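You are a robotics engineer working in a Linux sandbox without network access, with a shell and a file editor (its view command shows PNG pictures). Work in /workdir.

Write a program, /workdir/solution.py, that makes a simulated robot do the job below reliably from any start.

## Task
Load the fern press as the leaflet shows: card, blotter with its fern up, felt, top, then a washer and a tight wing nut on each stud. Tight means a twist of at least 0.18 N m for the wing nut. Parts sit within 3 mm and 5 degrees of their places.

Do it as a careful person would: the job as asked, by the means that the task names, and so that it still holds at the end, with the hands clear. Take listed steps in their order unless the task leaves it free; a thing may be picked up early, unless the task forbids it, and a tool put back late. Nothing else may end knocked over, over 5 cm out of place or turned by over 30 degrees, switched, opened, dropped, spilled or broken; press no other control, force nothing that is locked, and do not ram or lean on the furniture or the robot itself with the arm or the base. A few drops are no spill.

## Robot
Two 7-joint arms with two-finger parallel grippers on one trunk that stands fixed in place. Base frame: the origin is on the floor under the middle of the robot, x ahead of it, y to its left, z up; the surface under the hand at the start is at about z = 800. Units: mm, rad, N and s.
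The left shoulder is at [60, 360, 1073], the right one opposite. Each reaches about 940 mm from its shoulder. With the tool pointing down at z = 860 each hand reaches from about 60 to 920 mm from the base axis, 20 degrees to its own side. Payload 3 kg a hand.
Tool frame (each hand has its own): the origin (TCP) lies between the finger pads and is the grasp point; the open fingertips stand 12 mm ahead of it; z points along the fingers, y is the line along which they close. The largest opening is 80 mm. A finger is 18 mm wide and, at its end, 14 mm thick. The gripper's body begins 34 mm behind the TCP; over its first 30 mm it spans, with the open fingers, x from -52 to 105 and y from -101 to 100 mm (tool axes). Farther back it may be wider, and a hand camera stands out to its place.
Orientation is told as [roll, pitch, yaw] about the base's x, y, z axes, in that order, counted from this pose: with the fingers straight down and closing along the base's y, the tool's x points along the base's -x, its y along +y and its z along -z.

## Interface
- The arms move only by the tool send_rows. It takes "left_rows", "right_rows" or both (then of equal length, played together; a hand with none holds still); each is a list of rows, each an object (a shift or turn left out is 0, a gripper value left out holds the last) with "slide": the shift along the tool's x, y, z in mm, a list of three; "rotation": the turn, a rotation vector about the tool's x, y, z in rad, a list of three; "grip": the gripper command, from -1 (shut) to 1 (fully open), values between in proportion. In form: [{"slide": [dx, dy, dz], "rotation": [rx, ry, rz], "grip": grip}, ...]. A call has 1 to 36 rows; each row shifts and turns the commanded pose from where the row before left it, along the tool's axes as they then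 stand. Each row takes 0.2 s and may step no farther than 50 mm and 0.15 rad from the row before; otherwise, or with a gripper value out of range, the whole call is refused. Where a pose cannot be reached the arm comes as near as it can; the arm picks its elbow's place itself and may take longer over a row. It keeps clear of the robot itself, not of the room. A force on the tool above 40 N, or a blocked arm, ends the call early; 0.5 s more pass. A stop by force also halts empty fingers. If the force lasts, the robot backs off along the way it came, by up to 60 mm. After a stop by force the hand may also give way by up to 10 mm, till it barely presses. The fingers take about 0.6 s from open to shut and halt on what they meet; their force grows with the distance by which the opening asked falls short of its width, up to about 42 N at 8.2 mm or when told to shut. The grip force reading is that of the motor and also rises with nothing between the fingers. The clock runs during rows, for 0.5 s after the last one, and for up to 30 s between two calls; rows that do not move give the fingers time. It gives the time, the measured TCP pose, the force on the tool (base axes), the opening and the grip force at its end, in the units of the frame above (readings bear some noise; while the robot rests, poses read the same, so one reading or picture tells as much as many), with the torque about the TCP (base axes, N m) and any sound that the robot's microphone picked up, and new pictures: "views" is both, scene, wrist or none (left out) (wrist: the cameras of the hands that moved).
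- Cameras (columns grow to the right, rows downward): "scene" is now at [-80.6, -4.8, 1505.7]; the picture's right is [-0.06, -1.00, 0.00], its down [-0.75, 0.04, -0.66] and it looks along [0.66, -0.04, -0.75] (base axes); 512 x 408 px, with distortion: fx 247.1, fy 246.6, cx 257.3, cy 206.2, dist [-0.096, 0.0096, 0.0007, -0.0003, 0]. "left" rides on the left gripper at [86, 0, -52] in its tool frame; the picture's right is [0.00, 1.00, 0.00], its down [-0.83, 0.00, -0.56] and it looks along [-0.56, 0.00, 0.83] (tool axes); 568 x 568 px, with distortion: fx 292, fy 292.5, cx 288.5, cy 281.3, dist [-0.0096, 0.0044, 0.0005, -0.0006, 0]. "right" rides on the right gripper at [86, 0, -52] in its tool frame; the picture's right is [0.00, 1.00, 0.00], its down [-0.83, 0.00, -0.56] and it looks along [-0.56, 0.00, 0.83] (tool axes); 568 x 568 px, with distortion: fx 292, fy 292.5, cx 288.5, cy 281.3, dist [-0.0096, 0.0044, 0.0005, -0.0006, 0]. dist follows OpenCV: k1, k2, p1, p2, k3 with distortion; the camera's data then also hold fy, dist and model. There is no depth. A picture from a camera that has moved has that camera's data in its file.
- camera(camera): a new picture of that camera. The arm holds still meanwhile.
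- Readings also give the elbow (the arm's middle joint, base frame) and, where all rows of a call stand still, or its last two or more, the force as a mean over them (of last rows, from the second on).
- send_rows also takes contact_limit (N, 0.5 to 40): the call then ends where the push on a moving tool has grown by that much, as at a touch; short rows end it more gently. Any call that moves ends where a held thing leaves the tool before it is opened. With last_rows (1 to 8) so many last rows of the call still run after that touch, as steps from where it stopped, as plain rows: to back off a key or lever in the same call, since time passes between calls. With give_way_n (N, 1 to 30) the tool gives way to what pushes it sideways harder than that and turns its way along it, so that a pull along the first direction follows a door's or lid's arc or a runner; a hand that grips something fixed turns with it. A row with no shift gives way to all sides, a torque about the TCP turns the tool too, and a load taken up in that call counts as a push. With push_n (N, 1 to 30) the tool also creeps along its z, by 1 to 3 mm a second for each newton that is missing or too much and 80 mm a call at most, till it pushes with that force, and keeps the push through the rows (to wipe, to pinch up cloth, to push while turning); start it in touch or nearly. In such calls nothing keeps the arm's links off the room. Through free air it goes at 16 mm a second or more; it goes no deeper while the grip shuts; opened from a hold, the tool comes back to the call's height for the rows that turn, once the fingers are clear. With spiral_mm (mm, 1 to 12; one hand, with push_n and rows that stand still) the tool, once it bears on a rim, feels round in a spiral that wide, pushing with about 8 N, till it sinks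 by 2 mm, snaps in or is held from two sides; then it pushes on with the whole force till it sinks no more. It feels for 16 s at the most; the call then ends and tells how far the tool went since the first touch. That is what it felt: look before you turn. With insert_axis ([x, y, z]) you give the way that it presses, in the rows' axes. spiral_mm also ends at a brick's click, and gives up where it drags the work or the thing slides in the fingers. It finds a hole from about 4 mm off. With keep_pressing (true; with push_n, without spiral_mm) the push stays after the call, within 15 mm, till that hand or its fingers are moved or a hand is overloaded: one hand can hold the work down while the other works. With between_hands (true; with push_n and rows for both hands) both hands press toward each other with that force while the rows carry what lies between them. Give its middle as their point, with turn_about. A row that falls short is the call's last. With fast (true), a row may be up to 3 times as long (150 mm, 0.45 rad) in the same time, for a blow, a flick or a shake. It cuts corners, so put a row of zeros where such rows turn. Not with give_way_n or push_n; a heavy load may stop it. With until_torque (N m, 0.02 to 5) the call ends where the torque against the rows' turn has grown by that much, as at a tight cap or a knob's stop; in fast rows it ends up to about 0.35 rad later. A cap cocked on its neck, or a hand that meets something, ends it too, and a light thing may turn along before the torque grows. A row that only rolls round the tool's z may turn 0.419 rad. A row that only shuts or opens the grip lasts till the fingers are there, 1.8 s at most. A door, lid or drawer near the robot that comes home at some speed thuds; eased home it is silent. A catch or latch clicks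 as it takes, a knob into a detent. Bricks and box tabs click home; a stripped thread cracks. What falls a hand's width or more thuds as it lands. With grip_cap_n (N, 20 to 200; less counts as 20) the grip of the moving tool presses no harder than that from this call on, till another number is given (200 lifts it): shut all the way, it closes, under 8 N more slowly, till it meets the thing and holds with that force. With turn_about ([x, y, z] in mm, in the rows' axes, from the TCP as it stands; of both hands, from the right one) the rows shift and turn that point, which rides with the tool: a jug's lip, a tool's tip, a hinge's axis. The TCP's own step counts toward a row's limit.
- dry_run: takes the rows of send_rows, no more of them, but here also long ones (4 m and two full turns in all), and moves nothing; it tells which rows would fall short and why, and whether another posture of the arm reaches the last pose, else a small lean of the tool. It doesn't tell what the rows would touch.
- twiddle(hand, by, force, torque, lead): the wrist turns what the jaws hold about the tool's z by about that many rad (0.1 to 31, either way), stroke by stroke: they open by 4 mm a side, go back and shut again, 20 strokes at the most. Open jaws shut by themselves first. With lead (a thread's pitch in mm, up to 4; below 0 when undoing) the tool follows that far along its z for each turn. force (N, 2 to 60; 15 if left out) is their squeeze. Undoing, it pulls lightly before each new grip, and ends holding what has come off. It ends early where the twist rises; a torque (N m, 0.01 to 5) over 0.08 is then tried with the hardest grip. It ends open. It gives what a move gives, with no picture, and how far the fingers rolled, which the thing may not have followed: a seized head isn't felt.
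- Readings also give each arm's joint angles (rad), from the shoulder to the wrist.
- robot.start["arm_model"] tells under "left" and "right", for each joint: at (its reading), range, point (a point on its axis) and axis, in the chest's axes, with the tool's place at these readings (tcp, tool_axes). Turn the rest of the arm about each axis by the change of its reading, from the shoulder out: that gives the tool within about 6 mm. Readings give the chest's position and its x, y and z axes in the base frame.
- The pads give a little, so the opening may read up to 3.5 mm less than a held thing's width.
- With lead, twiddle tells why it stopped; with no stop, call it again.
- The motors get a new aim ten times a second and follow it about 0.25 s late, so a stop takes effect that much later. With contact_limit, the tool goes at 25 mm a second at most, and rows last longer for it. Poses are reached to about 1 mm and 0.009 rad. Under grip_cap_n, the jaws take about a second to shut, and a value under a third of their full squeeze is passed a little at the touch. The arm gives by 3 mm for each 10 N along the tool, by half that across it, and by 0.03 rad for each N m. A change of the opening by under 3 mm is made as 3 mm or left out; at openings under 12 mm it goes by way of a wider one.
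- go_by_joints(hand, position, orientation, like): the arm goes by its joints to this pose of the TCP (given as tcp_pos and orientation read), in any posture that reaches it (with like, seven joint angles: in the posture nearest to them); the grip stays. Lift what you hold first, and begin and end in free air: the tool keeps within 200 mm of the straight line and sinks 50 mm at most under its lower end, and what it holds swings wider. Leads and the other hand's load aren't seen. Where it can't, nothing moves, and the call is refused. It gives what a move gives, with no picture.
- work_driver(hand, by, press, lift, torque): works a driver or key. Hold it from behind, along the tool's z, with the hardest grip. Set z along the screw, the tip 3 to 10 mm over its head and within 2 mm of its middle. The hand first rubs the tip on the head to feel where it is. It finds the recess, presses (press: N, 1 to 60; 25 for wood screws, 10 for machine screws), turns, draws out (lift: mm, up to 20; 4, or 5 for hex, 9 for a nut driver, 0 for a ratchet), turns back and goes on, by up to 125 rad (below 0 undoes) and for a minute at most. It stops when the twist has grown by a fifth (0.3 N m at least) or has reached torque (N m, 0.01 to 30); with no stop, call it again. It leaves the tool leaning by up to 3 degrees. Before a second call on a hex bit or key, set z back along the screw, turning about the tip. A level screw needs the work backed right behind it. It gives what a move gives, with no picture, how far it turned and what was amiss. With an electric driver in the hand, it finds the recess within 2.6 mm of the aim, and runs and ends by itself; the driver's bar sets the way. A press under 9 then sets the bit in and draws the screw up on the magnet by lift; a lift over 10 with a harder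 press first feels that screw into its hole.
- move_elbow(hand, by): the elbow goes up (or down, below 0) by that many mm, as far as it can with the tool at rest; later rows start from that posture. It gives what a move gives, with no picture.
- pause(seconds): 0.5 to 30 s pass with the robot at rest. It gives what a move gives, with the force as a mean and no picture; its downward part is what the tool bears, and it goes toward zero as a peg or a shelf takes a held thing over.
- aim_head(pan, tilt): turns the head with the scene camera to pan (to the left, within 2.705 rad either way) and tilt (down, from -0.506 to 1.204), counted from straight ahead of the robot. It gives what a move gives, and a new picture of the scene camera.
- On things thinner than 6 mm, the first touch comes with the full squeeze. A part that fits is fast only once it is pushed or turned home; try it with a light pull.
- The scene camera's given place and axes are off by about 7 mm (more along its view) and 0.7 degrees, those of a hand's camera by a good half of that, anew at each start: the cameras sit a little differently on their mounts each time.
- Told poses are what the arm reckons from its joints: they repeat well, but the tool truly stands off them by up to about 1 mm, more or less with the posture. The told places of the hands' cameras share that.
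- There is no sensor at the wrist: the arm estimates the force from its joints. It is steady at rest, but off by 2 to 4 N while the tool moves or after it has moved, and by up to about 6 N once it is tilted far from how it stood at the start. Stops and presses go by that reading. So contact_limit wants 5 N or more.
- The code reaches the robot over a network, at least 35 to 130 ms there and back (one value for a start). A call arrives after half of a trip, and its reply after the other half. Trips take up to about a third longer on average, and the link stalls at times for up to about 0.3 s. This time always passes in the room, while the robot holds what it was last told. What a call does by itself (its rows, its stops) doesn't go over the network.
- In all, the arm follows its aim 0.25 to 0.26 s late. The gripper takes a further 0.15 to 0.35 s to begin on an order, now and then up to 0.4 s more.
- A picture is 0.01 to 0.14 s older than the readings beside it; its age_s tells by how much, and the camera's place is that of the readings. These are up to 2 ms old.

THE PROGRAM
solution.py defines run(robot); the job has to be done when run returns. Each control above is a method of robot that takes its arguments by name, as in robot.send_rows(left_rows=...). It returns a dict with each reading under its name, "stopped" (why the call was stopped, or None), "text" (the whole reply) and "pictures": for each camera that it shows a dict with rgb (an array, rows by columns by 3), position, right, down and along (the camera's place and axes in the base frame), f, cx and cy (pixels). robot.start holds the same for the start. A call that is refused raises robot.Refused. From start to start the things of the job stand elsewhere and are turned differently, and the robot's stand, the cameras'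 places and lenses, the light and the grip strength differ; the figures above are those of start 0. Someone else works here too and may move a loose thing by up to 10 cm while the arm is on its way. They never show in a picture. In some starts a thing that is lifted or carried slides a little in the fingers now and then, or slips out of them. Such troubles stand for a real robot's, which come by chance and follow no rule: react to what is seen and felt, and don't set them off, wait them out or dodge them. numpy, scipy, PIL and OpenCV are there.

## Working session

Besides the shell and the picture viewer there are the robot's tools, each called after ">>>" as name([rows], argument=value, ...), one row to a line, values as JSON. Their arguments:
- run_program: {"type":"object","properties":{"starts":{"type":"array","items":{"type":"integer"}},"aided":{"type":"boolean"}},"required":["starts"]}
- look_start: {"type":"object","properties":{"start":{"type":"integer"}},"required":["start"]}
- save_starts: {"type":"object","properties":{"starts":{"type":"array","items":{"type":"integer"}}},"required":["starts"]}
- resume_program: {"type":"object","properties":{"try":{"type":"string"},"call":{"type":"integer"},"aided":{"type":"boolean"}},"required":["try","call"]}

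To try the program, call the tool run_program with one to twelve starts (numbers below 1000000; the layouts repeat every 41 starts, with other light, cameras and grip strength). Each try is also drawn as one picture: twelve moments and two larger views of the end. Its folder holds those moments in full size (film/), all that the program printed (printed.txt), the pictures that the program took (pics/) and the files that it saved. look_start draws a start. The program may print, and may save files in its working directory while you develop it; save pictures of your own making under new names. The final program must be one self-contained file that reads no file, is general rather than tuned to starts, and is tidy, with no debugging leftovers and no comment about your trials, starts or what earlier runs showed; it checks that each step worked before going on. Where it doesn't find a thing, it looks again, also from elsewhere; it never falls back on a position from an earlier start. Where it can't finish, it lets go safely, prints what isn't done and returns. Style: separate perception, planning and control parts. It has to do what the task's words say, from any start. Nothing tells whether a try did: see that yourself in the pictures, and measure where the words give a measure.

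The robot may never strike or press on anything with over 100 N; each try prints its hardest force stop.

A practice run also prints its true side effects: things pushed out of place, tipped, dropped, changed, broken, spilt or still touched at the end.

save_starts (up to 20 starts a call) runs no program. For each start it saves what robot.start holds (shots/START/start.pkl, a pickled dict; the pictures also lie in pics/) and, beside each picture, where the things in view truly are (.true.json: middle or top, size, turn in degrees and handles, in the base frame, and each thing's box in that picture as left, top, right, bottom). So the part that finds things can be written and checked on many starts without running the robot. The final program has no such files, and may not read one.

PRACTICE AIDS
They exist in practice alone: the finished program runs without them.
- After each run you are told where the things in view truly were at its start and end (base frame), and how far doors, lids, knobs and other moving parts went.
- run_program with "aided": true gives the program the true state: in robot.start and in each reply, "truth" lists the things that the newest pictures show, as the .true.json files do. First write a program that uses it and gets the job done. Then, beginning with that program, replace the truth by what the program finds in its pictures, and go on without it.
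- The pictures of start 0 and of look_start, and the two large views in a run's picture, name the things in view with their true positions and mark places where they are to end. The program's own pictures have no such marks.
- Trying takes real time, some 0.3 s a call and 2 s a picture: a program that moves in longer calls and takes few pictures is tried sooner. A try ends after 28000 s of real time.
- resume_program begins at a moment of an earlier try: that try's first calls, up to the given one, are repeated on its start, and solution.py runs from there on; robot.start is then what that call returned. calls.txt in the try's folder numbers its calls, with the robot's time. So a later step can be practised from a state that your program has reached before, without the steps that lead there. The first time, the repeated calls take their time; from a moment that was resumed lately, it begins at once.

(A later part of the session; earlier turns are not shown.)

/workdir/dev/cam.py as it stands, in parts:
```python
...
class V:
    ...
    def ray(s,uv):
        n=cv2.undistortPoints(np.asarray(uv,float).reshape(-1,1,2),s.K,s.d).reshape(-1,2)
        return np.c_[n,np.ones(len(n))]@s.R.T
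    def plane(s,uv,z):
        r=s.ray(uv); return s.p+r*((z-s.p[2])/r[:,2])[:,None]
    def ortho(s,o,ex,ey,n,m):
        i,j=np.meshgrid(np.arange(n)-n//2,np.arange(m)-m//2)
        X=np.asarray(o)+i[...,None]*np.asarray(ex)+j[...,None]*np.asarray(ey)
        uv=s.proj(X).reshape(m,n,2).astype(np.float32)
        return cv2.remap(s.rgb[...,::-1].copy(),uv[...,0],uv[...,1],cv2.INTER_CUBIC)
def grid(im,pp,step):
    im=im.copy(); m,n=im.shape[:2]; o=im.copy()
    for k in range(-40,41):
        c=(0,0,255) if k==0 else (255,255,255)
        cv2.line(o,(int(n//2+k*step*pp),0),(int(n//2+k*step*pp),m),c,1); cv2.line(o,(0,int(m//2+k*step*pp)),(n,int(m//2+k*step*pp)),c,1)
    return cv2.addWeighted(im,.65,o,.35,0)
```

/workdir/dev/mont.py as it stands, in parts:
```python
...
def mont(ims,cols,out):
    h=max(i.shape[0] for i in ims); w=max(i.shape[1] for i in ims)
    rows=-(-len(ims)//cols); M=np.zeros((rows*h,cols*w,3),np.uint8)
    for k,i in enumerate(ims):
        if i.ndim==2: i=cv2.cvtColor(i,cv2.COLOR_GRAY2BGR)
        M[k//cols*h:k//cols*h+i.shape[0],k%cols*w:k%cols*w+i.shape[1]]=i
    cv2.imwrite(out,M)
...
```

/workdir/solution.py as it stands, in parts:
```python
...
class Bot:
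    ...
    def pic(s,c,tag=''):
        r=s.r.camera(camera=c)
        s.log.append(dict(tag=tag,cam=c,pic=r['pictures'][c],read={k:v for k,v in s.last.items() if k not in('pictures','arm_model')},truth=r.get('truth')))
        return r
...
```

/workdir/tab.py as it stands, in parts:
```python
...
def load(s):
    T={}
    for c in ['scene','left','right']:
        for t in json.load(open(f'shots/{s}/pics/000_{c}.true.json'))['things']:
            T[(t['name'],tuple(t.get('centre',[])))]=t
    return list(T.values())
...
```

View /workdir/pics/a.png

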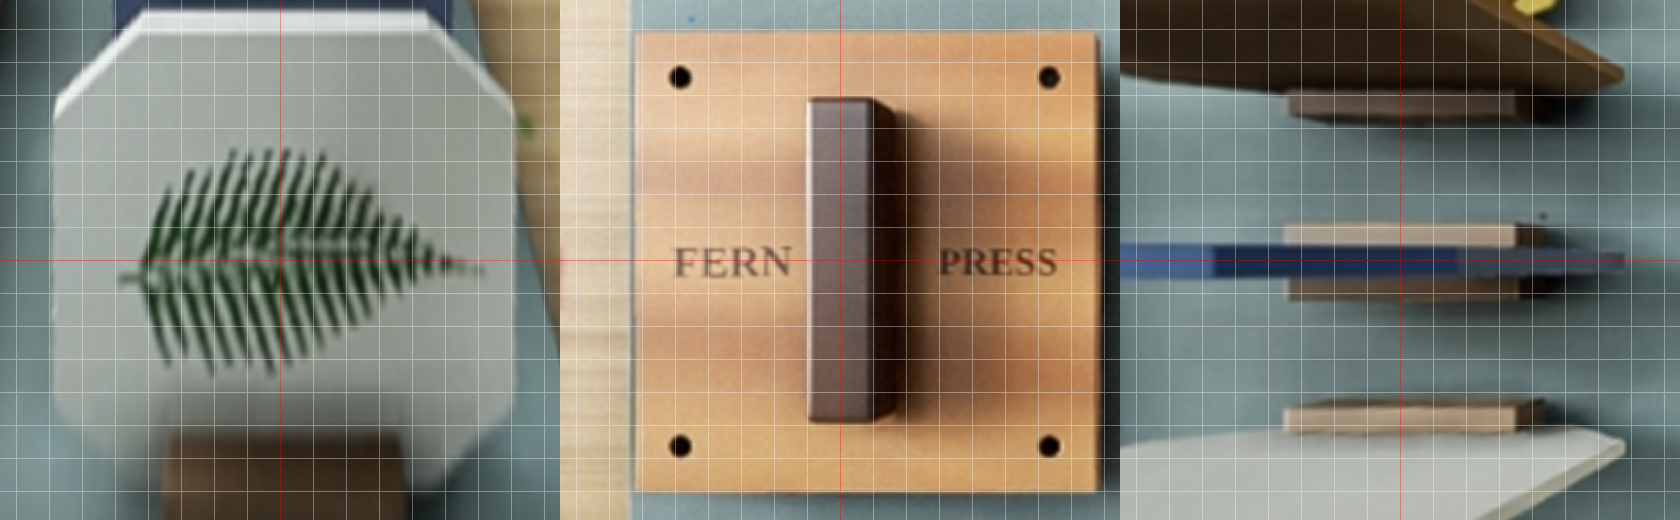

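```bash
cd /workdir; cat > dev/m3.py <<'E'
import sys; sys.path.insert(0,'dev')
from cam import *; from mont import mont
L=pickle.load(open('runs/005_start0/log.pkl','rb'))
S=pickle.load(open('shots/0/start.pkl','rb'))
cl,cr=np.load('dev/cal0left.npy'),np.load('dev/cal0right.npy')
a=V(L[9],cl); b=V(dict(cam='left',pic=S['pictures']['left'],read=S),cl); c=V(L[8],cl)
sift=cv2.SIFT_create(enable_precise_upscale=True)
P=[]
for a_,b_ in((a,b),(b,c),(a,c)):
    (k1,d1),(k2,d2)=[sift.detectAndCompute(v.rgb,None) for v in(a_,b_)]
    for m,n in cv2.BFMatcher().knnMatch(d1,d2,2):
        if m.distance<.7*n.distance:
            r1,r2=a_.ray(k1[m.queryIdx].pt)[0],b_.ray(k2[m.trainIdx].pt)[0]
            t,e,_,_=np.linalg.lstsq(np.c_[r1,-r2],b_.p-a_.p,rcond=None)
            X=a_.p+t[0]*r1
            if len(e) and e[0]<1 and 740<X[0]<950 and 0<X[1]<410 and X[2]>805: P.append(X)
P=np.array(P); f=least_squares(lambda w:P[:,0]-w[0]-w[1]*(P[:,1]-204)-w[2]*(P[:,2]-800),[750,0,.5],loss='cauchy').x; print(len(P),f)
for uv in [(63,141),(507,131),(517,458),(63,460)]:
    r=a.ray(uv)[0]; n=np.array([1,-f[1],-f[2]]); t=(n@np.array([f[0],204,800])-n@a.p)/(n@r); print(a.p+t*r)
print('table edge',c.plane([(284,46)],800))
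ims=[]
for e,ex in((L[13],[-1,0,0]),(L[15],[-1,0,0]),(L[17],[-1,0,0])):
    v=V(e,cr); p=np.array(e['read']['left_tcp_pos'])
    ims.append(grid(v.ortho(p+[0,0,100],np.array(ex)/2.2,[0,0,-1/2.2],580,580),2.2,20))
mont(ims,3,'pics/a.png')
E
python3 dev/m3.py
```

```text
166 [ 7.39517119e+02 -2.17376854e-02  5.78142904e-01]
[747.16644883  -7.01202954 805.29698942]
[738.45999165 408.40897705 805.85711732]
[ 887.89607661  413.0648107  1064.50820704]
[ 896.93288716   -4.96398352 1064.42143286]
table edge [[319.20346598 100.84187882 800.        ]]
```

View /workdir/pics/a.png

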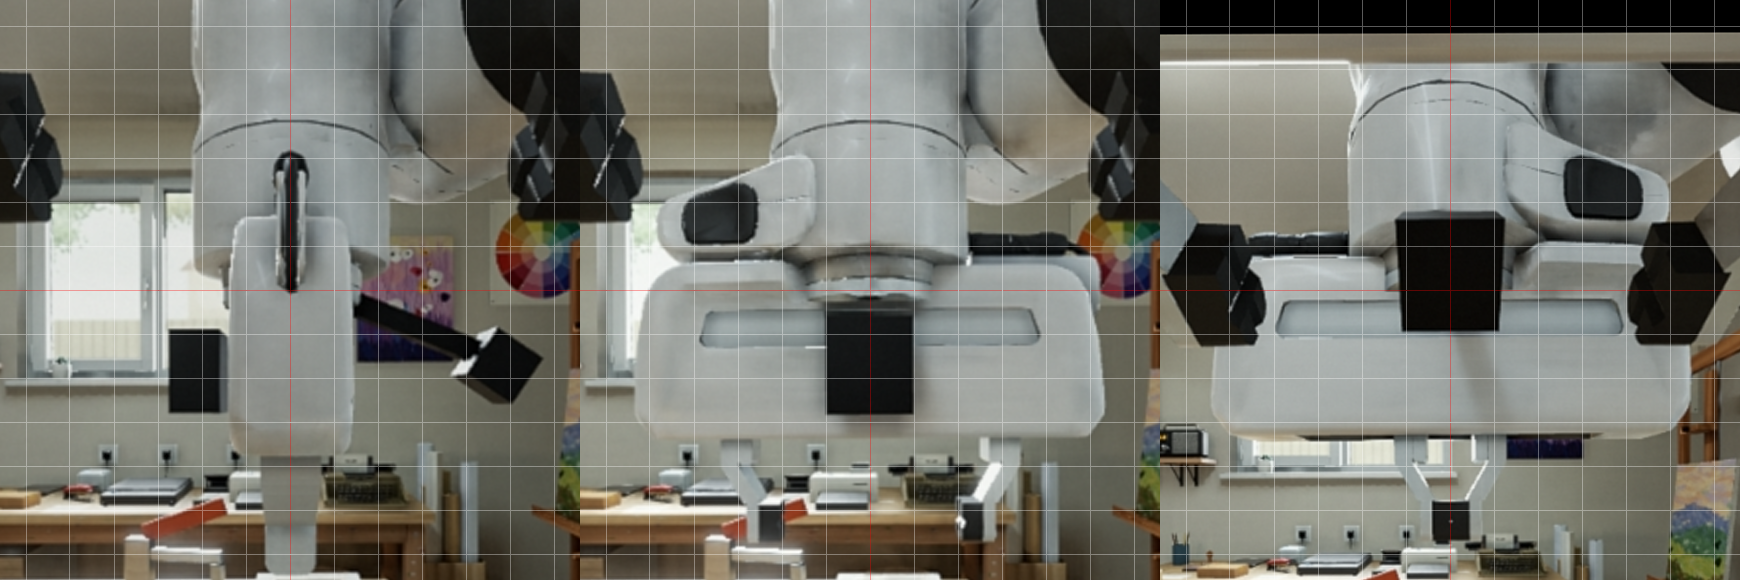

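```bash
mkdir -p /workdir/src; cd /workdir; cat > src/a_geometry.py <<'E'
"""Load the fern press: card, blotter, felt, top, four washers, four wing nuts.

The file has five parts: geometry, perception, planning, control and the job.
Lengths are in mm, angles in rad, all in the robot's base frame unless said.
"""
import itertools

import cv2
import numpy as np
from scipy import ndimage
from scipy.optimize import least_squares
from scipy.spatial.transform import Rotation

# =============================================================================
# Geometry
# =============================================================================

DEG = np.pi / 180
EX, EY, UP = np.eye(3)
TOOL_DOWN = np.diag([-1.0, 1.0, -1.0])      # tool axes with the fingers straight down
TIP = 12.0                                  # fingertips ahead of the TCP


def vec(*values):
    return np.array(values, float)


def unit(v):
    return v / np.maximum(np.linalg.norm(v, axis=-1, keepdims=True), 1e-12)


def wrap(angle, period=2 * np.pi):
    return (angle + period / 2) % period - period / 2


def turn(rotation_vector):
    return cv2.Rodrigues(np.array(rotation_vector, float))[0]


def turn_vector(matrix):
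    return Rotation.from_matrix(matrix).as_rotvec()


def heading(angle):
    return vec(np.cos(angle), np.sin(angle), 0)


def bearing(v):
    return np.arctan2(v[1], v[0])


def flat_distance(a, b):
    return np.hypot(a[0] - b[0], a[1] - b[1])


def swing_vector(a, b):
    """The shortest rotation that takes unit vector a to unit vector b."""
    axis = np.cross(a, b)
    return unit(axis) * np.arctan2(np.linalg.norm(axis), a @ b)


class Pose:
    """A frame: its origin p, and its axes as the columns of R."""

    def __init__(self, p=(0, 0, 0), R=np.eye(3)):
        self.p, self.R = np.array(p, float), np.array(R, float)

    @staticmethod
    def level(p, yaw):
        return Pose(p, turn(UP * yaw))

    def __call__(self, points):
        return np.asarray(points, float) @ self.R.T + self.p

    def __matmul__(self, other):
        return Pose(self(other.p), self.R @ other.R)

    def local(self, points):
        return (np.asarray(points, float) - self.p) @ self.R

    def inverse(self):
        return Pose(-self.p @ self.R, self.R.T)

    def at(self, x, y, z):
        """The same axes at a point given in this frame."""
        return Pose(self((x, y, z)), self.R)

    def shifted(self, shift):
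        return Pose(self.p + shift, self.R)

    def at_height(self, z):
        return Pose((self.p[0], self.p[1], z), self.R)

    def turned(self, rotation_vector, about=None):
        """Turned by a base-frame rotation about a point (its origin if none)."""
        about = self.p if about is None else about
        matrix = turn(rotation_vector)
        return Pose(about + matrix @ (self.p - about), matrix @ self.R)

    @property
    def yaw(self):
        return bearing(self.R[:, 0])

    @property
    def tilt(self):
        return np.arccos(np.clip(self.R[2, 2], -1, 1))


def tool_axes(yaw, lean=0.0, toward=0.0):
    """Fingers down and turned by yaw; then the wrist leans toward a bearing."""
    return turn(np.cross(UP, heading(toward)) * lean) @ turn(UP * yaw) @ TOOL_DOWN


def swing_and_yaw(axes):
    """Splits tool axes into the lean (a rotation vector) and the yaw before it."""
    swing = swing_vector(-UP, axes[:, 2])
    return swing, bearing((turn(-swing) @ axes @ TOOL_DOWN)[:, 0])
E
cat > src/d_kin.py <<'E'


class ArmModel:
    """Kinematics of one arm, to foresee what it reaches and how its wrist must roll."""

    def __init__(self, start, name):
        model = start["arm_model"][name]
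        chest = Pose(start["chest position"], np.transpose(start["chest axes"]))
        self.rest = np.array(model["at"])
        self.low, self.high = np.transpose(model["range"])
        self.points = chest(model["point"])
        self.axes = unit(np.array(model["axis"]) @ chest.R.T)
        self.tool = chest @ Pose(model["tcp"], np.transpose(model["tool_axes"]))
        self.shoulder = self.points[0]
        self.sense = np.sign(self.axes[0][2])       # of the first joint about the vertical

    def forward(self, joints):
        """The tool's pose and the Jacobian (m and rad) at these joint angles."""
        R, p = np.eye(3), np.zeros(3)
        points, axes = [], []
        for point, axis, angle in zip(self.points, self.axes, joints - self.rest):
            points.append(R @ point + p)
            axes.append(R @ axis)
            R = R @ turn(axis * angle)
            p = points[-1] - R @ point
        tool = Pose(p, R) @ self.tool
        return tool, np.vstack([np.cross(axes, tool.p - points).T / 1000, np.transpose(axes)])

    def solve(self, pose):
        """Elbow-up joint angles for a pose, and the room (rad) left to the nearest limit."""
        side = bearing(pose.p - self.shoulder)
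        roll = self.sense * (side - swing_and_yaw(pose.R)[1])
        joints = vec(self.sense * side, 0, 0, 2.2, 0, 0.9, roll)
        for _ in range(40):
            tool, jacobian = self.forward(joints)
            error = np.r_[(pose.p - tool.p) / 1000, turn_vector(pose.R @ tool.R.T)]
            if np.abs(error).max() < 5e-4:
                break
            inverse = jacobian.T @ np.linalg.inv(jacobian @ jacobian.T + 2e-4 * np.eye(6))
            inward = np.clip(joints, self.low + 0.35, self.high - 0.35) - joints
            inward[6] = 0
            step = inverse @ error + 0.5 * (inward - inverse @ jacobian @ inward)
            joints = joints + step / max(1, np.abs(step).max() / 0.35)
        else:
            return joints, -1.0
        middle = (self.low[6] + self.high[6]) / 2
        joints[6] = middle + wrap(joints[6] - middle)
        stretch = joints[3] - 0.6                   # the elbow is straight near 0.47
        return joints, min(np.min(joints - self.low), np.min(self.high - joints), stretch)

    def room(self, pose):
        return self.solve(pose)[1]

    def unwound_yaw(self, pose, roll=None):
        """The pose's yaw, counted so that the last joint stays within its range."""
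        roll = self.solve(pose)[0][6] if roll is None else roll
        expected = bearing(pose.p - self.shoulder) - self.sense * roll
        return expected + wrap(swing_and_yaw(pose.R)[1] - expected)
E
cat > src/f_control.py <<'E'


# =============================================================================
# Control
# =============================================================================

class Setback(Exception):
    """A step did not work out; the job may look again and retry it."""


class Link:
    """Passes calls to the robot and keeps its newest readings."""

    def __init__(self, robot):
        self.robot = robot
        self.readings = dict(robot.start)

    def call(self, control, **arguments):
        try:
            reply = getattr(self.robot, control)(**arguments)
        except self.robot.Refused as refusal:
            raise Setback(f"{control} was refused: {refusal}") from None
        self.readings.update(reply)
        return reply


class Arm:
    """Moves one hand through poses given in the base frame."""

    def __init__(self, link, name):
        self.link, self.name = link, name
        self.model = ArmModel(link.readings, name)
        self.aim = self.pose            # where the last row left the commanded pose

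    def reading(self, what):
        return np.array(self.link.readings[f"{self.name}_{what}"], float)

    @property
    def pose(self):
        axes = Rotation.from_euler("xyz", self.reading("orientation")).as_matrix()
        return Pose(self.reading("tcp_pos"), axes @ TOOL_DOWN)

    @property
    def opening(self):
        return float(self.reading("opening"))

    @property
    def force(self):
        return self.reading("ft_force")

    @property
    def roll(self):
        return self.reading("joint angles")[6]

    def play(self, poses, opening=None, **options):
        """One row for each pose. Returns why the robot stopped early, or None."""
        for first in range(0, len(poses), 36):
            batch, rows, last = poses[first:first + 36], [], self.aim
            for pose in batch:
                rows.append({"slide": last.local(pose.p).tolist(),
                             "rotation": turn_vector(last.R.T @ pose.R).round(7).tolist()})
                last = pose
            if opening is not None:
                rows[0]["grip"] = float(np.clip(opening / 40 - 1, -1, 1))
            stopped = self.link.call("send_rows", **{f"{self.name}_rows": rows}, **options)["stopped"]
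            self.aim = last
            if stopped or np.linalg.norm(self.pose.p - last.p) > 12:
                self.aim = self.pose
                return stopped or "the pose is out of reach"
        return None

    def route(self, goals, step, twist):
        """Poses one row apart along straight lines through the goals."""
        poses, begin = [], self.aim
        yaw = self.model.unwound_yaw(begin, self.roll)
        for goal in goals:
            swing, (swing_end, yaw_end) = swing_and_yaw(begin.R)[0], swing_and_yaw(goal.R)
            spin = wrap(yaw_end - yaw)
            if abs(spin) > 0.3:
                spin = self.model.unwound_yaw(goal) - yaw
            bend = np.linalg.norm(swing_end - swing)
            count = int(np.ceil(max(np.linalg.norm(goal.p - begin.p) / step,
                                    np.hypot(abs(spin) + 0.5 * bend, bend) / twist, 1e-6)))
            for s in np.arange(1, count + 1) / count:
                axes = turn(swing + s * (swing_end - swing)) @ tool_axes(yaw + s * spin)
                poses.append(Pose(begin.p + s * (goal.p - begin.p), axes))
            begin, yaw = goal, yaw + spin
        return poses

    def move(self, *goals, step=45.0, twist=0.145, opening=None, rest=0):
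        """Through free air; raises a Setback where the hand does not get there."""
        poses = self.route(goals, step, twist)
        stopped = self.play(poses + poses[-1:] * rest, opening)
        if stopped:
            raise Setback(stopped)
        miss = self.pose.p - self.aim.p
        twisted = turn_vector(self.pose.R @ self.aim.R.T)
        share = 1.0 if np.linalg.norm(miss) > 3.5 or np.linalg.norm(twisted) > 0.025 else 0.2
        self.aim = self.aim.turned(share * twisted).shifted(share * miss)

    def probe(self, goal, step=1.0, limit=5.0):
        """Creeps toward the goal; tells whether it touched something on the way."""
        return bool(self.play(self.route([goal], step, 0.1), contact_limit=limit))

    def grip(self, opening, force=None):
        """Sets the opening and waits for the fingers; returns the opening reached."""
        options = {} if force is None else {"grip_cap_n": force}
        self.play([self.aim], opening, **options)
        return self.opening

    def wait(self, rows=1):
        self.play([self.aim] * rows)
E
cat > dev/aid.py <<'E'


import pickle, time
class Rec:
    def __init__(s,link): s.link=link; s.log=[]; s.T=[]; s.t0=time.time()
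    def pic(s,c,tag=''):
        r=s.link.call('camera',camera=c); s.T=r.get('truth') or []
        s.log.append(dict(tag=tag,cam=c,pic=r['pictures'][c],read={k:v for k,v in s.link.readings.items() if k not in('pictures','arm_model','truth')},truth=s.T))
        return r
    def get(s,name,near=None):
        o=[t for t in s.T if name in t['name'] and 'size' in t]
        if near is not None: o=sorted(o,key=lambda t:flat_distance(t['centre'],near))
        return o
    def say(s,tag,*names,near=None):
        print(f"{s.link.readings['clock']:.0f}s/{time.time()-s.t0:.0f}",tag,*[(t['name'][-8:],[int(x) for x in t['centre']],int(t['yaw']),t['tilt']) for n in names for t in s.get(n,near)[:1]])
    def pose(s,name,z,near=None):
        t=s.get(name,near)[0]; return Pose.level(vec(*t['centre'][:2],z),(t['yaw']+90)*DEG)
    def save(s): pickle.dump(s.log,open('log.pkl','wb'))
def look_pose(target,dist,R):
    return Pose(np.asarray(target,float)-R@vec(-.561,0,.828)*dist-R@vec(86,0,-52),R)
def st(a,tag=''): print('  ',tag,a.name,a.pose.p,'miss',np.round(a.pose.p-a.aim.p,1),'F',a.force,'T',a.reading('torque'),'op',a.opening,'q',np.round(a.reading('joint angles'),2))
E
cat > dev/e3.py <<'E'
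def run(robot):
    link=Link(robot); rec=Rec(link)
    try: body(link,rec)
    finally: rec.save()
def body(link,rec):
    L,R=Arm(link,'left'),Arm(link,'right')
    park={L:Pose((400,470,1130),tool_axes(0)),R:Pose((400,-470,1130),tool_axes(0))}
    for a in(L,R): a.move(a.aim.at_height(max(a.aim.p[2],1130)),park[a])
    rec.pic('scene','scene'); B=rec.pose('press base',809).at(-45,0,0)
    for a,s in((L,1),(R,-1)):
        for tgt,z,yaw in(((20,120*s,0),1080,0),((45,100*s,16),1000,-75*s),((30,20*s,16),990,70*s),((20,0,16),930,0)):
            ax=tool_axes(yaw*DEG); t=B(tgt)
            a.move(look_pose(t,(z+52-t[2])/.828,ax),rest=1); rec.pic(a.name,'cal')
        a.move(a.aim.at_height(1020))
        if a is L: a.move(park[a])
    level=825
    for name,x,th in(('card',115,4),('blotter',5,4),('felt',60,6)):
        rec.pic('scene'); base=rec.pose('press base',level); rec.say('before',name,'press base')
        flip=-1 if name=='blotter' else 1
        d=15
        g=Pose(B((x,-215,140-d+TIP)),tool_axes(flip*90*DEG))
        R.move(g.at_height(1020),opening=40); R.move(g.at_height(1000),rest=1); rec.pic('right','pre '+name)
        R.move(g,step=15); R.grip(0); st(R,'gripped')
        R.move(g.shifted(UP*30),step=10); rec.pic('right','held '+name); rec.say('lifted',name)
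        def lay(theta,phi,w,dd,piv):
            ax=base.R@turn(-EY*(90*DEG-theta))@tool_axes(90*DEG)
            E=base((piv-140*np.cos(phi),0,140*np.sin(phi)))
            return Pose(E+ax[:,1]*w/2+ax[:,2]*(dd-TIP),ax)
        piv=66 if th==4 else 65
        p0=lay(33*DEG,33*DEG,th,d,piv)
        up=g.shifted(UP*155)
        R.move(up,Pose(base((-20,0,0)),tool_axes(90*DEG)).at_height(up.p[2]),p0.shifted(UP*60),step=35); st(R,'above'); print(np.round(R.model.solve(R.aim)[0],2))
        obs=look_pose(base((0,0,10)),270,tool_axes(-90*DEG,5*DEG,90*DEG))
        L.move(obs,rest=1); rec.pic('left','obs '+name); rec.say('above',name,'press base')
        R.move(p0.shifted(UP*1.0),step=10); st(R,'down'); rec.pic('left','down '+name); rec.say('down',name,'press base')
        R.grip(30); rec.pic('left','open '+name); rec.say('open',name,'press base')
        ph=np.arcsin(23/140)
        R.move(*[lay((33+27*s)*DEG,28*DEG+(ph-28*DEG)*s,30,d,piv+(70-piv)*s**3) for s in np.linspace(1/8,1,8)]); st(R,'low');rec.pic('left','low '+name); rec.say('low',name,'press base')
        R.move(R.aim.shifted(-base.R[:,0]*18),step=4)
        R.move(R.aim.shifted(vec(-10,0,40)),look_pose(base((-10,0,0)),190,tool_axes(0)),opening=80,rest=1); rec.pic('right','laid '+name); rec.say('laid',name,'press base')
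        L.move(park[L]); R.move(R.aim.at_height(1020))
        level+=th
    R.move(park[R])
    rec.pic('scene'); top=rec.pose('press top',835); base=rec.pose('press base',level)
    g=Pose(top((0,0,TIP+4)),tool_axes(top.yaw))
    L.move(g.at_height(950),rest=1); rec.pic('left','pre top'); rec.say('pre','press top')
    L.move(g,step=20,opening=45); L.grip(0); st(L,'top')
    L.move(g.shifted(UP*65),step=15)
    e=Pose(base((0,0,12+TIP+4)),tool_axes(base.yaw))
    L.move(e.shifted(UP*49),e.shifted(UP*36),step=25,rest=1); rec.pic('left','held top'); rec.say('over','press top','press base')
    R.move(look_pose(base((0,0,10)),240,tool_axes(70*DEG,15*DEG,-110*DEG)),rest=1); rec.pic('right','obs top')
    print(L.probe(e.shifted(-UP*3),step=1.5,limit=6)); st(L,'top down'); rec.pic('right','down top'); rec.say('down','press top','press base')
    L.grip(45); L.move(L.aim.shifted(UP*70)); rec.pic('left','on top'); rec.say('top laid','press top','press base')
    for a,s in((L,1),(R,-1)):
        o=R if a is L else L
        o.move(o.aim.at_height(1000),park[o])
        for wy,sx in((75,60),(25,-60)):
            w=B((-100,wy*s,8)); g=Pose(w+UP*(TIP-2.5),tool_axes(-s*90*DEG))
            a.move(g.at_height(930),g.shifted(UP*35),opening=36,rest=1); rec.pic(a.name,'pre washer'); rec.say('pre','washer',near=w)
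            a.move(g,step=10); a.grip(0); st(a,'washer')
            base=rec.pose('press base',867) if rec.get('press base') else base.at_height(867)
            e=Pose(base((sx,60*s,TIP-2.5)),g.R)
            a.move(g.at_height(900),e.at_height(900),e.shifted(UP*6),step=25,rest=1); rec.pic(a.name,'held washer'); rec.say('over','washer','press base',near=e.p)
            print(a.probe(e.shifted(-UP*12),step=1)); st(a,'washer down')
            a.grip(30); a.move(a.aim.at_height(910)); rec.pic(a.name,'on washer'); rec.say('done','washer','press base',near=e.p)
E
cat src/a_geometry.py src/d_kin.py src/f_control.py dev/aid.py dev/e3.py > solution.py; python3 -c "
from solution import *
S=pickle.load(open('shots/0/start.pkl','rb'))
for h in('left','right'):
    m=ArmModel(S,h); t=time.time(); print(m.solve(Pose((500,-18.8,1171.7),turn(UP*90*DEG)@turn(-EY*56*DEG)@TOOL_DOWN)),time.time()-t)
    for bx,by in((475,-150),(475,0),(475,50),(675,0),(675,-100),(625,50)):
        print(h,bx,by,[np.round(x,2) for x in m.solve(Pose((bx-48,by,900),turn(-EY*57*DEG)@tool_axes((90 if h=='right' else -90)*DEG)))])
"
```

```text
(array([ 0.91382236,  0.61542904,  0.05154605,  1.03201697, -0.69396266,
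        2.25737442,  2.30649906]), np.float64(-0.22955906171127838)) 0.0021440982818603516
left 475 -150 [array([ 1.22,  0.44, -0.13,  2.07, -1.51,  0.8 ,  0.78]), np.float64(0.96)]
left 475 0 [array([ 0.81,  0.16,  0.12,  2.48, -1.84,  0.78,  0.98]), np.float64(0.56)]
left 475 50 [array([ 0.61,  0.08,  0.24,  2.59, -1.95,  0.76,  1.04]), np.float64(0.44)]
left 675 0 [array([ 0.98,  0.52, -0.42,  1.97, -1.9 ,  0.4 ,  0.9 ]), np.float64(0.96)]
left 675 -100 [array([ 1.13,  0.68, -0.47,  1.76, -1.52,  0.41,  0.65]), np.float64(0.98)]
left 625 50 [array([ 0.76,  0.33, -0.17,  2.21, -2.09,  0.53,  0.99]), np.float64(0.77)]
(array([ 0.70569846, -0.21268509, -0.21838561,  2.24659516,  1.10776238,
        0.90635423, -1.73356872]), np.float64(0.7902748402680628)) 0.0011093616485595703
right 475 -150 [array([ 0.05, -0.09,  0.6 ,  2.77, -2.23,  0.64,  1.2 ]), np.float64(0.26)]
right 475 0 [array([ 0.81,  0.16,  0.12,  2.48, -1.84,  0.78,  0.98]), np.float64(0.56)]
right 475 50 [array([ 0.97,  0.25,  0.03,  2.35, -1.73,  0.8 ,  0.92]), np.float64(0.68)]
right 675 0 [array([ 0.98,  0.52, -0.42,  1.97, -1.9 ,  0.4 ,  0.9 ]), np.float64(0.96)]
right 675 -100 [array([ 0.71,  0.39, -0.26,  2.13, -2.25,  0.42,  1.07]), np.float64(0.61)]
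right 625 50 [array([ 1.02,  0.48, -0.31,  2.02, -1.78,  0.52,  0.83]), np.float64(1.02)]
```

```bash
cd /workdir; sed -i 's/Pose(E+ax\[:,1\]\*w\/2/Pose(E-ax[:,1]*w\/2/' dev/e3.py; cat src/a_geometry.py src/d_kin.py src/f_control.py dev/aid.py dev/e3.py > solution.py
```

```text
(no output)
```

>>> run_program(starts=[0,4,37], aided=true)

```text
start 0: the program crashed; ended at 5 s after 3 calls; force stops 0; side effects: none; picture: runs/007_start0/film.png
truly, at the start (base frame, mm): brown backing card middle [645.0, -215.0, 879.0], turned -90.0 degrees; fern blotter middle [535.0, -215.0, 879.0], turned -90.0 degrees; blue felt pad middle [590.0, -215.0, 879.0], turned -90.0 degrees; press top middle [580.0, 215.0, 839.0], turned -90.0 degrees; washer middle [430.0, 75.0, 818.0], turned -90.0 degrees; washer middle [430.0, 25.0, 818.0], turned -90.0 degrees; washer middle [430.0, -25.0, 818.0], turned -90.0 degrees; washer middle [430.0, -75.0, 818.0], turned -90.0 degrees; wing nut middle [371.0, 114.0, 807.0], turned 5.0 degrees; wing nut middle [498.0, -213.0, 816.0], turned -114.0 degrees; fern press leaflet middle [840.0, 204.0, 933.0], turned -89.0 degrees; press base middle [575.0, 0.0, 838.0], turned -90.0 degrees; fern press board middle [530.0, 0.0, 814.0], turned -90.0 degrees
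truly, at the end (base frame, mm): brown backing card middle [645.0, -215.0, 879.0], turned -90.0 degrees; fern blotter middle [535.0, -215.0, 879.0], turned -90.0 degrees; blue felt pad middle [590.0, -215.0, 879.0], turned -90.0 degrees; press top middle [580.0, 215.0, 839.0], turned -90.0 degrees; wing nut middle [371.0, 114.0, 807.0], turned 5.0 degrees; wing nut middle [498.0, -213.0, 816.0], turned -114.0 degrees; rinsing jar middle [670.0, -620.0, 850.0], turned 90.0 degrees
Traceback (most recent call last):
  File "solution.py", line 311, in run
    try: body(link,rec)
         ~~~~^^^^^^^^^^
  File "solution.py", line 317, in body
    rec.pic('scene','scene'); B=rec.pose('press base',809).at(-45,0,0)
                                ~~~~~~~~^^^^^^^^^^^^^^^^^^
  File "solution.py", line 304, in pose
    t=s.get(name,near)[0]; return Pose.level(vec(*t['centre'][:2],z),(t['yaw']+90)*DEG)
      ~~~~~~~~~~~~~~~~^^^
IndexError: list index out of range

start 4: the program crashed; ended at 4 s after 3 calls; force stops 0; side effects: none; picture: runs/007_start4/film.png
truly, at the start (base frame, mm): brown backing card middle [745.0, -215.0, 879.0], turned -90.0 degrees; fern blotter middle [635.0, -215.0, 879.0], turned -90.0 degrees; blue felt pad middle [690.0, -215.0, 879.0], turned -90.0 degrees; press top middle [680.0, 215.0, 839.0], turned -90.0 degrees; washer middle [530.0, 75.0, 818.0], turned -90.0 degrees; washer middle [530.0, 25.0, 818.0], turned -90.0 degrees; washer middle [530.0, -25.0, 818.0], turned -90.0 degrees; washer middle [530.0, -75.0, 818.0], turned -90.0 degrees; wing nut middle [543.0, 116.0, 816.0], turned -101.0 degrees; wing nut middle [486.0, -89.0, 816.0], turned 22.0 degrees; wing nut middle [507.0, -137.0, 816.0], turned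 57.0 degrees; wing nut middle [564.0, -224.0, 816.0], turned 106.0 degrees; fern press board middle [630.0, 0.0, 814.0], turned -90.0 degrees; press base middle [675.0, 0.0, 838.0], turned -90.0 degrees; fern press leaflet middle [925.0, 201.0, 933.0], turned -90.0 degrees
truly, at the end (base frame, mm): brown backing card middle [745.0, -215.0, 879.0], turned -90.0 degrees; fern blotter middle [635.0, -215.0, 879.0], turned -90.0 degrees; blue felt pad middle [690.0, -215.0, 879.0], turned -90.0 degrees; press top middle [680.0, 215.0, 839.0], turned -90.0 degrees; washer middle [530.0, 75.0, 818.0], turned -90.0 degrees; washer middle [530.0, 25.0, 818.0], turned -90.0 degrees; washer middle [530.0, -25.0, 818.0], turned -90.0 degrees; washer middle [530.0, -75.0, 818.0], turned -90.0 degrees; wing nut middle [543.0, 116.0, 816.0], turned -101.0 degrees; wing nut middle [486.0, -89.0, 816.0], turned 22.0 degrees; wing nut middle [507.0, -137.0, 816.0], turned 57.0 degrees; wing nut middle [564.0, -224.0, 816.0], turned 106.0 degrees
Traceback (most recent call last):
  File "solution.py", line 311, in run
    try: body(link,rec)
         ~~~~^^^^^^^^^^
  File "solution.py", line 317, in body
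    rec.pic('scene','scene'); B=rec.pose('press base',809).at(-45,0,0)
                                ~~~~~~~~^^^^^^^^^^^^^^^^^^
  File "solution.py", line 304, in pose
    t=s.get(name,near)[0]; return Pose.level(vec(*t['centre'][:2],z),(t['yaw']+90)*DEG)
      ~~~~~~~~~~~~~~~~^^^
IndexError: list index out of range

start 37: the program crashed; ended at 4 s after 3 calls; force stops 0; side effects: none; picture: runs/007_start37/film.png
truly, at the start (base frame, mm): brown backing card middle [545.0, -365.0, 879.0], turned -90.0 degrees; fern blotter middle [435.0, -365.0, 879.0], turned -90.0 degrees; blue felt pad middle [490.0, -365.0, 879.0], turned -90.0 degrees; press top middle [480.0, 65.0, 839.0], turned -90.0 degrees; washer middle [330.0, -125.0, 818.0], turned -90.0 degrees; washer middle [330.0, -175.0, 818.0], turned -90.0 degrees; washer middle [330.0, -225.0, 818.0], turned -90.0 degrees; wing nut middle [318.0, -27.0, 816.0], turned 116.0 degrees; wing nut middle [272.0, -202.0, 807.0], turned 100.0 degrees; wing nut middle [301.0, -298.0, 816.0], turned -60.0 degrees; wing nut middle [400.0, -336.0, 816.0], turned -122.0 degrees; fern press leaflet middle [730.0, 40.0, 933.0], turned -90.0 degrees; press base middle [475.0, -150.0, 838.0], turned -90.0 degrees; fern press board middle [430.0, -150.0, 814.0], turned -90.0 degrees
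truly, at the end (base frame, mm): brown backing card middle [545.0, -365.0, 879.0], turned -90.0 degrees; fern blotter middle [435.0, -365.0, 879.0], turned -90.0 degrees; blue felt pad middle [490.0, -365.0, 879.0], turned -90.0 degrees; press top middle [480.0, 65.0, 839.0], turned -90.0 degrees; washer middle [330.0, -175.0, 818.0], turned -90.0 degrees; washer middle [330.0, -225.0, 818.0], turned -90.0 degrees; wing nut middle [318.0, -27.0, 816.0], turned 116.0 degrees; wing nut middle [272.0, -202.0, 807.0], turned 100.0 degrees; wing nut middle [301.0, -298.0, 816.0], turned -60.0 degrees; wing nut middle [400.0, -336.0, 816.0], turned -122.0 degrees; staple gun lever middle [575.0, 678.0, 937.0], turned to -0.0 degrees (shut 0.0, open 22.0); unstapled canvas middle [370.0, 650.0, 810.0], turned 90.0 degrees; staple gun middle [590.0, 680.0, 852.0], turned -170.0 degrees
truly, parts that move: staple gun lever turns from 0 (shut) to 22 (open) degrees: -0 at the start, -0 to -0 on the way, -0 at the end
Traceback (most recent call last):
  File "solution.py", line 311, in run
    try: body(link,rec)
         ~~~~^^^^^^^^^^
  File "solution.py", line 317, in body
    rec.pic('scene','scene'); B=rec.pose('press base',809).at(-45,0,0)
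                                ~~~~~~~~^^^^^^^^^^^^^^^^^^
  File "solution.py", line 304, in pose
    t=s.get(name,near)[0]; return Pose.level(vec(*t['centre'][:2],z),(t['yaw']+90)*DEG)
      ~~~~~~~~~~~~~~~~^^^
IndexError: list index out of range
```

```bash
cd /workdir; python3 - <<'E'
s=open('dev/aid.py').read()
s=s.replace("s.T=[]; s.t0","s.T=[]; s.merge(link.readings.get('truth') or []); s.t0")
s=s.replace("s.T=r.get('truth') or []","s.merge(r.get('truth') or [])").replace("truth=s.T))","truth=r.get('truth')))")
s=s.replace("    def get(s","""    def merge(s,new):
        names={t['name'] for t in new}
        s.T=list(new)+[dict(t,old=1) for t in s.T if t['name'] not in names and t['name'] not in('washer','wing nut')]
    def get(s""").replace("t['tilt'])","t['tilt'],*(['OLD'] if 'old' in t else []))")
open('dev/aid.py','w').write(s)
E
cat src/a_geometry.py src/d_kin.py src/f_control.py dev/aid.py dev/e3.py > solution.py
```

```text
(no output)
```

>>> run_program(starts=[0,4,37], aided=true)

```text
start 0: the program crashed; ended at 60 s after 41 calls; force stops 0; side effects: none; picture: runs/008_start0/film.png
truly, at the start (base frame, mm): brown backing card middle [645.0, -215.0, 879.0], turned -90.0 degrees; fern blotter middle [535.0, -215.0, 879.0], turned -90.0 degrees; blue felt pad middle [590.0, -215.0, 879.0], turned -90.0 degrees; press top middle [580.0, 215.0, 839.0], turned -90.0 degrees; washer middle [430.0, 75.0, 818.0], turned -90.0 degrees; washer middle [430.0, 25.0, 818.0], turned -90.0 degrees; washer middle [430.0, -25.0, 818.0], turned -90.0 degrees; washer middle [430.0, -75.0, 818.0], turned -90.0 degrees; wing nut middle [371.0, 114.0, 807.0], turned 5.0 degrees; wing nut middle [498.0, -213.0, 816.0], turned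 -114.0 degrees; fern press leaflet middle [840.0, 204.0, 933.0], turned -89.0 degrees; press base middle [575.0, 0.0, 838.0], turned -90.0 degrees; fern press board middle [530.0, 0.0, 814.0], turned -90.0 degrees
truly, at the end (base frame, mm): brown backing card middle [578.0, 0.0, 828.0], turned -90.0 degrees; fern blotter middle [535.0, -215.0, 879.0], turned -90.0 degrees; blue felt pad middle [590.0, -215.0, 879.0], turned -90.0 degrees; press top middle [580.0, 215.0, 839.0], turned -90.0 degrees; washer middle [430.0, 75.0, 818.0], turned -90.0 degrees; washer middle [430.0, 25.0, 818.0], turned -90.0 degrees; washer middle [430.0, -25.0, 818.0], turned -90.0 degrees; wing nut middle [371.0, 114.0, 807.0], turned 5.0 degrees; wing nut middle [430.0, 170.0, 818.0], turned -100.0 degrees; wing nut middle [679.0, -241.0, 816.0], turned 56.0 degrees; fern press board middle [530.0, 0.0, 814.0], turned -90.0 degrees; press base middle [575.0, 0.0, 838.0], turned -90.0 degrees; fern press leaflet middle [840.0, 204.0, 933.0], turned -89.0 degrees; dish of linseed oil middle [940.0, -80.0, 811.0], turned 90.0 degrees
36s/30 before ('ing card', [645, -215, 879], -90, 90) ('ess base', [575, 0, 838], -90, 0)
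   gripped right [ 644.9 -215.4  945.3] miss [-0.1 -0.4 -0.5] F [-0.5  1.1  0.4] T [-0.15 -0.02  0.06] op 3.3 q [ 0.07  0.31  0.18  2.   -0.07  0.83 -1.28]
43s/38 lifted ('ing card', [645, -215, 909], -90, 90)
   above right [5.271e+02 5.000e-01 9.608e+02] miss [-0.1  0.4 -0.4] F [-1.2  0.   3. ] T [0.1  0.16 0.02] op 3.3 q [ 0.48  0.18  0.26  2.29 -1.82  0.65  0.73]
[ 0.73  0.17  0.01  2.29 -1.81  0.62  0.75]
51s/50 above ('ing card', [584, 0, 925], -90, 147) ('ess base', [575, 0, 838], -90, 0)
   down right [ 5.272e+02 -5.000e-01  9.021e+02] miss [ 0.  -0.4 -0.2] F [-0.9 -0.1  3.5] T [0.16 0.32 0.16] op 3.3 q [ 0.5   0.31  0.26  2.27 -1.96  0.72  0.89]
53s/53 down ('ing card', [583, 0, 866], -90, 147) ('ess base', [575, 0, 838], -90, 0)
54s/55 open ('ing card', [580, 0, 860], -90, 152) ('ess base', [575, 0, 838], -90, 0)
   low right [ 5.215e+02 -2.000e-01  8.526e+02] miss [ 0.1 -0.2 -0.2] F [-2.3  0.2  1.3] T [ 0.05 -0.11  0.12] op 30.4 q [ 0.4   0.42  0.25  2.2  -1.36  0.4   0.28]
56s/59 low ('ing card', [578, 0, 838], -90, 172) ('ess base', [575, 0, 838], -90, 0)
Traceback (most recent call last):
  File "solution.py", line 314, in run
    try: body(link,rec)
         ~~~~^^^^^^^^^^
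  File "solution.py", line 351, in body
    R.move(R.aim.shifted(vec(-10,0,40)),look_pose(base((-10,0,0)),190,tool_axes(0)),opening=80,rest=1); rec.pic('right','laid '+name); rec.say('laid',name,'press base')
    ~~~~~~^^^^^^^^^^^^^^^^^^^^^^^^^^^^^^^^^^^^^^^^^^^^^^^^^^^^^^^^^^^^^^^^^^^^^^^^^^^^^^^^^^^^^^^^^^^^
  File "solution.py", line 270, in move
    raise Setback(stopped)
<run_path>.Setback: the pose is out of reach

start 4: the program crashed; ended at 61 s after 41 calls; force stops 0; side effects: none; picture: runs/008_start4/film.png
truly, at the start (base frame, mm): brown backing card middle [745.0, -215.0, 879.0], turned -90.0 degrees; fern blotter middle [635.0, -215.0, 879.0], turned -90.0 degrees; blue felt pad middle [690.0, -215.0, 879.0], turned -90.0 degrees; press top middle [680.0, 215.0, 839.0], turned -90.0 degrees; washer middle [530.0, 75.0, 818.0], turned -90.0 degrees; washer middle [530.0, 25.0, 818.0], turned -90.0 degrees; washer middle [530.0, -25.0, 818.0], turned -90.0 degrees; washer middle [530.0, -75.0, 818.0], turned -90.0 degrees; wing nut middle [543.0, 116.0, 816.0], turned -101.0 degrees; wing nut middle [486.0, -89.0, 816.0], turned 22.0 degrees; wing nut middle [507.0, -137.0, 816.0], turned 57.0 degrees; wing nut middle [564.0, -224.0, 816.0], turned 106.0 degrees; fern press board middle [630.0, 0.0, 814.0], turned -90.0 degrees; press base middle [675.0, 0.0, 838.0], turned -90.0 degrees; fern press leaflet middle [925.0, 201.0, 933.0], turned -90.0 degrees
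truly, at the end (base frame, mm): brown backing card middle [677.0, 0.0, 828.0], turned -90.0 degrees; fern blotter middle [635.0, -215.0, 879.0], turned -90.0 degrees; blue felt pad middle [690.0, -215.0, 879.0], turned -90.0 degrees; press top middle [680.0, 215.0, 839.0], turned -90.0 degrees; washer middle [530.0, 75.0, 818.0], turned -90.0 degrees; washer middle [530.0, 25.0, 818.0], turned -90.0 degrees; washer middle [530.0, -25.0, 818.0], turned -90.0 degrees; washer middle [530.0, -75.0, 818.0], turned -90.0 degrees; wing nut middle [543.0, 116.0, 816.0], turned -101.0 degrees; wing nut middle [486.0, -89.0, 816.0], turned 22.0 degrees; wing nut middle [507.0, -137.0, 816.0], turned 57.0 degrees; wing nut middle [564.0, -224.0, 816.0], turned 106.0 degrees; fern press board middle [630.0, 0.0, 814.0], turned -90.0 degrees; press base middle [675.0, 0.0, 838.0], turned -90.0 degrees; fern press leaflet middle [925.0, 201.0, 933.0], turned -90.0 degrees; dish of linseed oil middle [1040.0, -80.0, 811.0], turned 90.0 degrees
36s/30 before ('ing card', [745, -215, 879], -90, 90) ('ess base', [675, 0, 838], -90, 0)
   gripped right [ 745.3 -214.9  946. ] miss [0.2 0.1 0. ] F [ 0.1  2.2 -1.5] T [-0.14 -0.16  0.11] op 3.2 q [-0.02  0.61  0.28  1.55 -0.19  1.01 -1.25]
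44s/39 lifted ('ing card', [745, -215, 909], -90, 90)
   above right [6.269e+02 2.000e-01 9.606e+02] miss [-0.2  0.2 -0.6] F [ 2.9  1.3 -0.3] T [-0.16  0.04 -0.02] op 3.2 q [ 0.61  0.36 -0.02  2.02 -1.82  0.5   0.65]
[ 0.85  0.37 -0.28  2.02 -1.79  0.44  0.68]
52s/50 above ('ing card', [682, 0, 923], -90, 147) ('ess base', [675, 0, 838], -90, 0)
   down right [ 6.268e+02 -6.000e-01  9.012e+02] miss [-0.3 -0.5 -0.9] F [2.6 1.7 1.6] T [-0.11  0.06 -0.04] op 3.2 q [ 0.62  0.48 -0.01  1.99 -1.97  0.55  0.82]
54s/53 down ('ing card', [683, 0, 865], -90, 148) ('ess base', [675, 0, 838], -90, 0)
55s/55 open ('ing card', [679, 0, 860], -90, 153) ('ess base', [675, 0, 838], -90, 0)
   low right [ 6.209e+02 -3.000e-01  8.524e+02] miss [-0.4 -0.2 -0.4] F [0.6 1.7 0.3] T [-0.18  0.03 -0.01] op 30.2 q [ 0.4   0.58  0.15  1.95 -1.16  0.36 -0.01]
58s/60 low ('ing card', [678, 0, 837], -90, 173) ('ess base', [675, 0, 838], -90, 0)
Traceback (most recent call last):
  File "solution.py", line 314, in run
    try: body(link,rec)
         ~~~~^^^^^^^^^^
  File "solution.py", line 351, in body
    R.move(R.aim.shifted(vec(-10,0,40)),look_pose(base((-10,0,0)),190,tool_axes(0)),opening=80,rest=1); rec.pic('right','laid '+name); rec.say('laid',name,'press base')
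    ~~~~~~^^^^^^^^^^^^^^^^^^^^^^^^^^^^^^^^^^^^^^^^^^^^^^^^^^^^^^^^^^^^^^^^^^^^^^^^^^^^^^^^^^^^^^^^^^^^
  File "solution.py", line 270, in move
    raise Setback(stopped)
<run_path>.Setback: the pose is out of reach

start 37: the program crashed; ended at 64 s after 41 calls; force stops 0; side effects: none; picture: runs/008_start37/film.png
truly, at the start (base frame, mm): brown backing card middle [545.0, -365.0, 879.0], turned -90.0 degrees; fern blotter middle [435.0, -365.0, 879.0], turned -90.0 degrees; blue felt pad middle [490.0, -365.0, 879.0], turned -90.0 degrees; press top middle [480.0, 65.0, 839.0], turned -90.0 degrees; washer middle [330.0, -125.0, 818.0], turned -90.0 degrees; washer middle [330.0, -175.0, 818.0], turned -90.0 degrees; washer middle [330.0, -225.0, 818.0], turned -90.0 degrees; wing nut middle [318.0, -27.0, 816.0], turned 116.0 degrees; wing nut middle [272.0, -202.0, 807.0], turned 100.0 degrees; wing nut middle [301.0, -298.0, 816.0], turned -60.0 degrees; wing nut middle [400.0, -336.0, 816.0], turned -122.0 degrees; fern press leaflet middle [730.0, 40.0, 933.0], turned -90.0 degrees; press base middle [475.0, -150.0, 838.0], turned -90.0 degrees; fern press board middle [430.0, -150.0, 814.0], turned -90.0 degrees
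truly, at the end (base frame, mm): brown backing card middle [478.0, -150.0, 828.0], turned -90.0 degrees; fern blotter middle [435.0, -365.0, 879.0], turned -90.0 degrees; blue felt pad middle [490.0, -365.0, 879.0], turned -90.0 degrees; press top middle [480.0, 65.0, 839.0], turned -90.0 degrees; washer middle [330.0, -75.0, 818.0], turned -90.0 degrees; washer middle [330.0, -125.0, 818.0], turned -90.0 degrees; washer middle [330.0, -175.0, 818.0], turned -90.0 degrees; wing nut middle [318.0, -27.0, 816.0], turned 116.0 degrees; wing nut middle [272.0, -202.0, 807.0], turned 100.0 degrees; wing nut middle [301.0, -298.0, 816.0], turned -60.0 degrees; wing nut middle [400.0, -336.0, 816.0], turned -122.0 degrees; press base middle [476.0, -150.0, 838.0], turned -90.0 degrees; fern press board middle [430.0, -150.0, 814.0], turned -90.0 degrees; fern press leaflet middle [730.0, 40.0, 933.0], turned -90.0 degrees; dish of linseed oil middle [840.0, -230.0, 811.0], turned 90.0 degrees
truly, parts that move: staple gun lever turns from 0 (shut) to 22 (open) degrees: -0 at the start, -0 to -0 on the way, -0 at the end
35s/30 before ('ing card', [545, -365, 879], -90, 90) ('ess base', [475, -150, 838], -90, 0)
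   gripped right [ 544.6 -364.4  945.6] miss [-0.5  0.6 -0.4] F [2.1 0.  0. ] T [0.04 0.19 0.03] op 3.4 q [ 0.18  0.   -0.19  2.43 -0.    0.72 -1.58]
43s/38 lifted ('ing card', [545, -365, 909], -90, 90)
   above right [ 427.  -149.5  961.1] miss [-0.2  0.4 -0.2] F [1.5 1.4 2.9] T [-0.12  0.45 -0.38] op 3.4 q [ 0.28 -0.29  0.32  2.8  -2.07  0.49  0.98]
[-0.19 -0.38  0.79  2.77 -2.11  0.35  1.12]
52s/50 above ('ing card', [484, -150, 925], -90, 147) ('ess base', [475, -150, 838], -90, 0)
   down right [ 427.6 -149.5  902.6] miss [0.3 0.4 0.2] F [1.3 1.5 2. ] T [-0.02  0.47 -0.22] op 3.4 q [ 0.3  -0.08  0.33  2.78 -2.22  0.65  1.17]
54s/54 down ('ing card', [485, -149, 866], -90, 147) ('ess base', [475, -150, 838], -90, 0)
55s/56 open ('ing card', [482, -149, 860], -90, 152) ('ess base', [475, -150, 838], -90, 0)
   low right [ 421.9 -150.2  852.5] miss [ 0.4 -0.2 -0.3] F [1.9 0.3 1.7] T [-0.07  0.27 -0.05] op 30.4 q [ 0.21  0.09  0.23  2.64 -1.88  0.24  0.69]
58s/60 low ('ing card', [479, -150, 838], -90, 172) ('ess base', [476, -150, 838], -90, 0)
Traceback (most recent call last):
  File "solution.py", line 314, in run
    try: body(link,rec)
         ~~~~^^^^^^^^^^
  File "solution.py", line 351, in body
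    R.move(R.aim.shifted(vec(-10,0,40)),look_pose(base((-10,0,0)),190,tool_axes(0)),opening=80,rest=1); rec.pic('right','laid '+name); rec.say('laid',name,'press base')
    ~~~~~~^^^^^^^^^^^^^^^^^^^^^^^^^^^^^^^^^^^^^^^^^^^^^^^^^^^^^^^^^^^^^^^^^^^^^^^^^^^^^^^^^^^^^^^^^^^^
  File "solution.py", line 270, in move
    raise Setback(stopped)
<run_path>.Setback: the pose is out of reach
```

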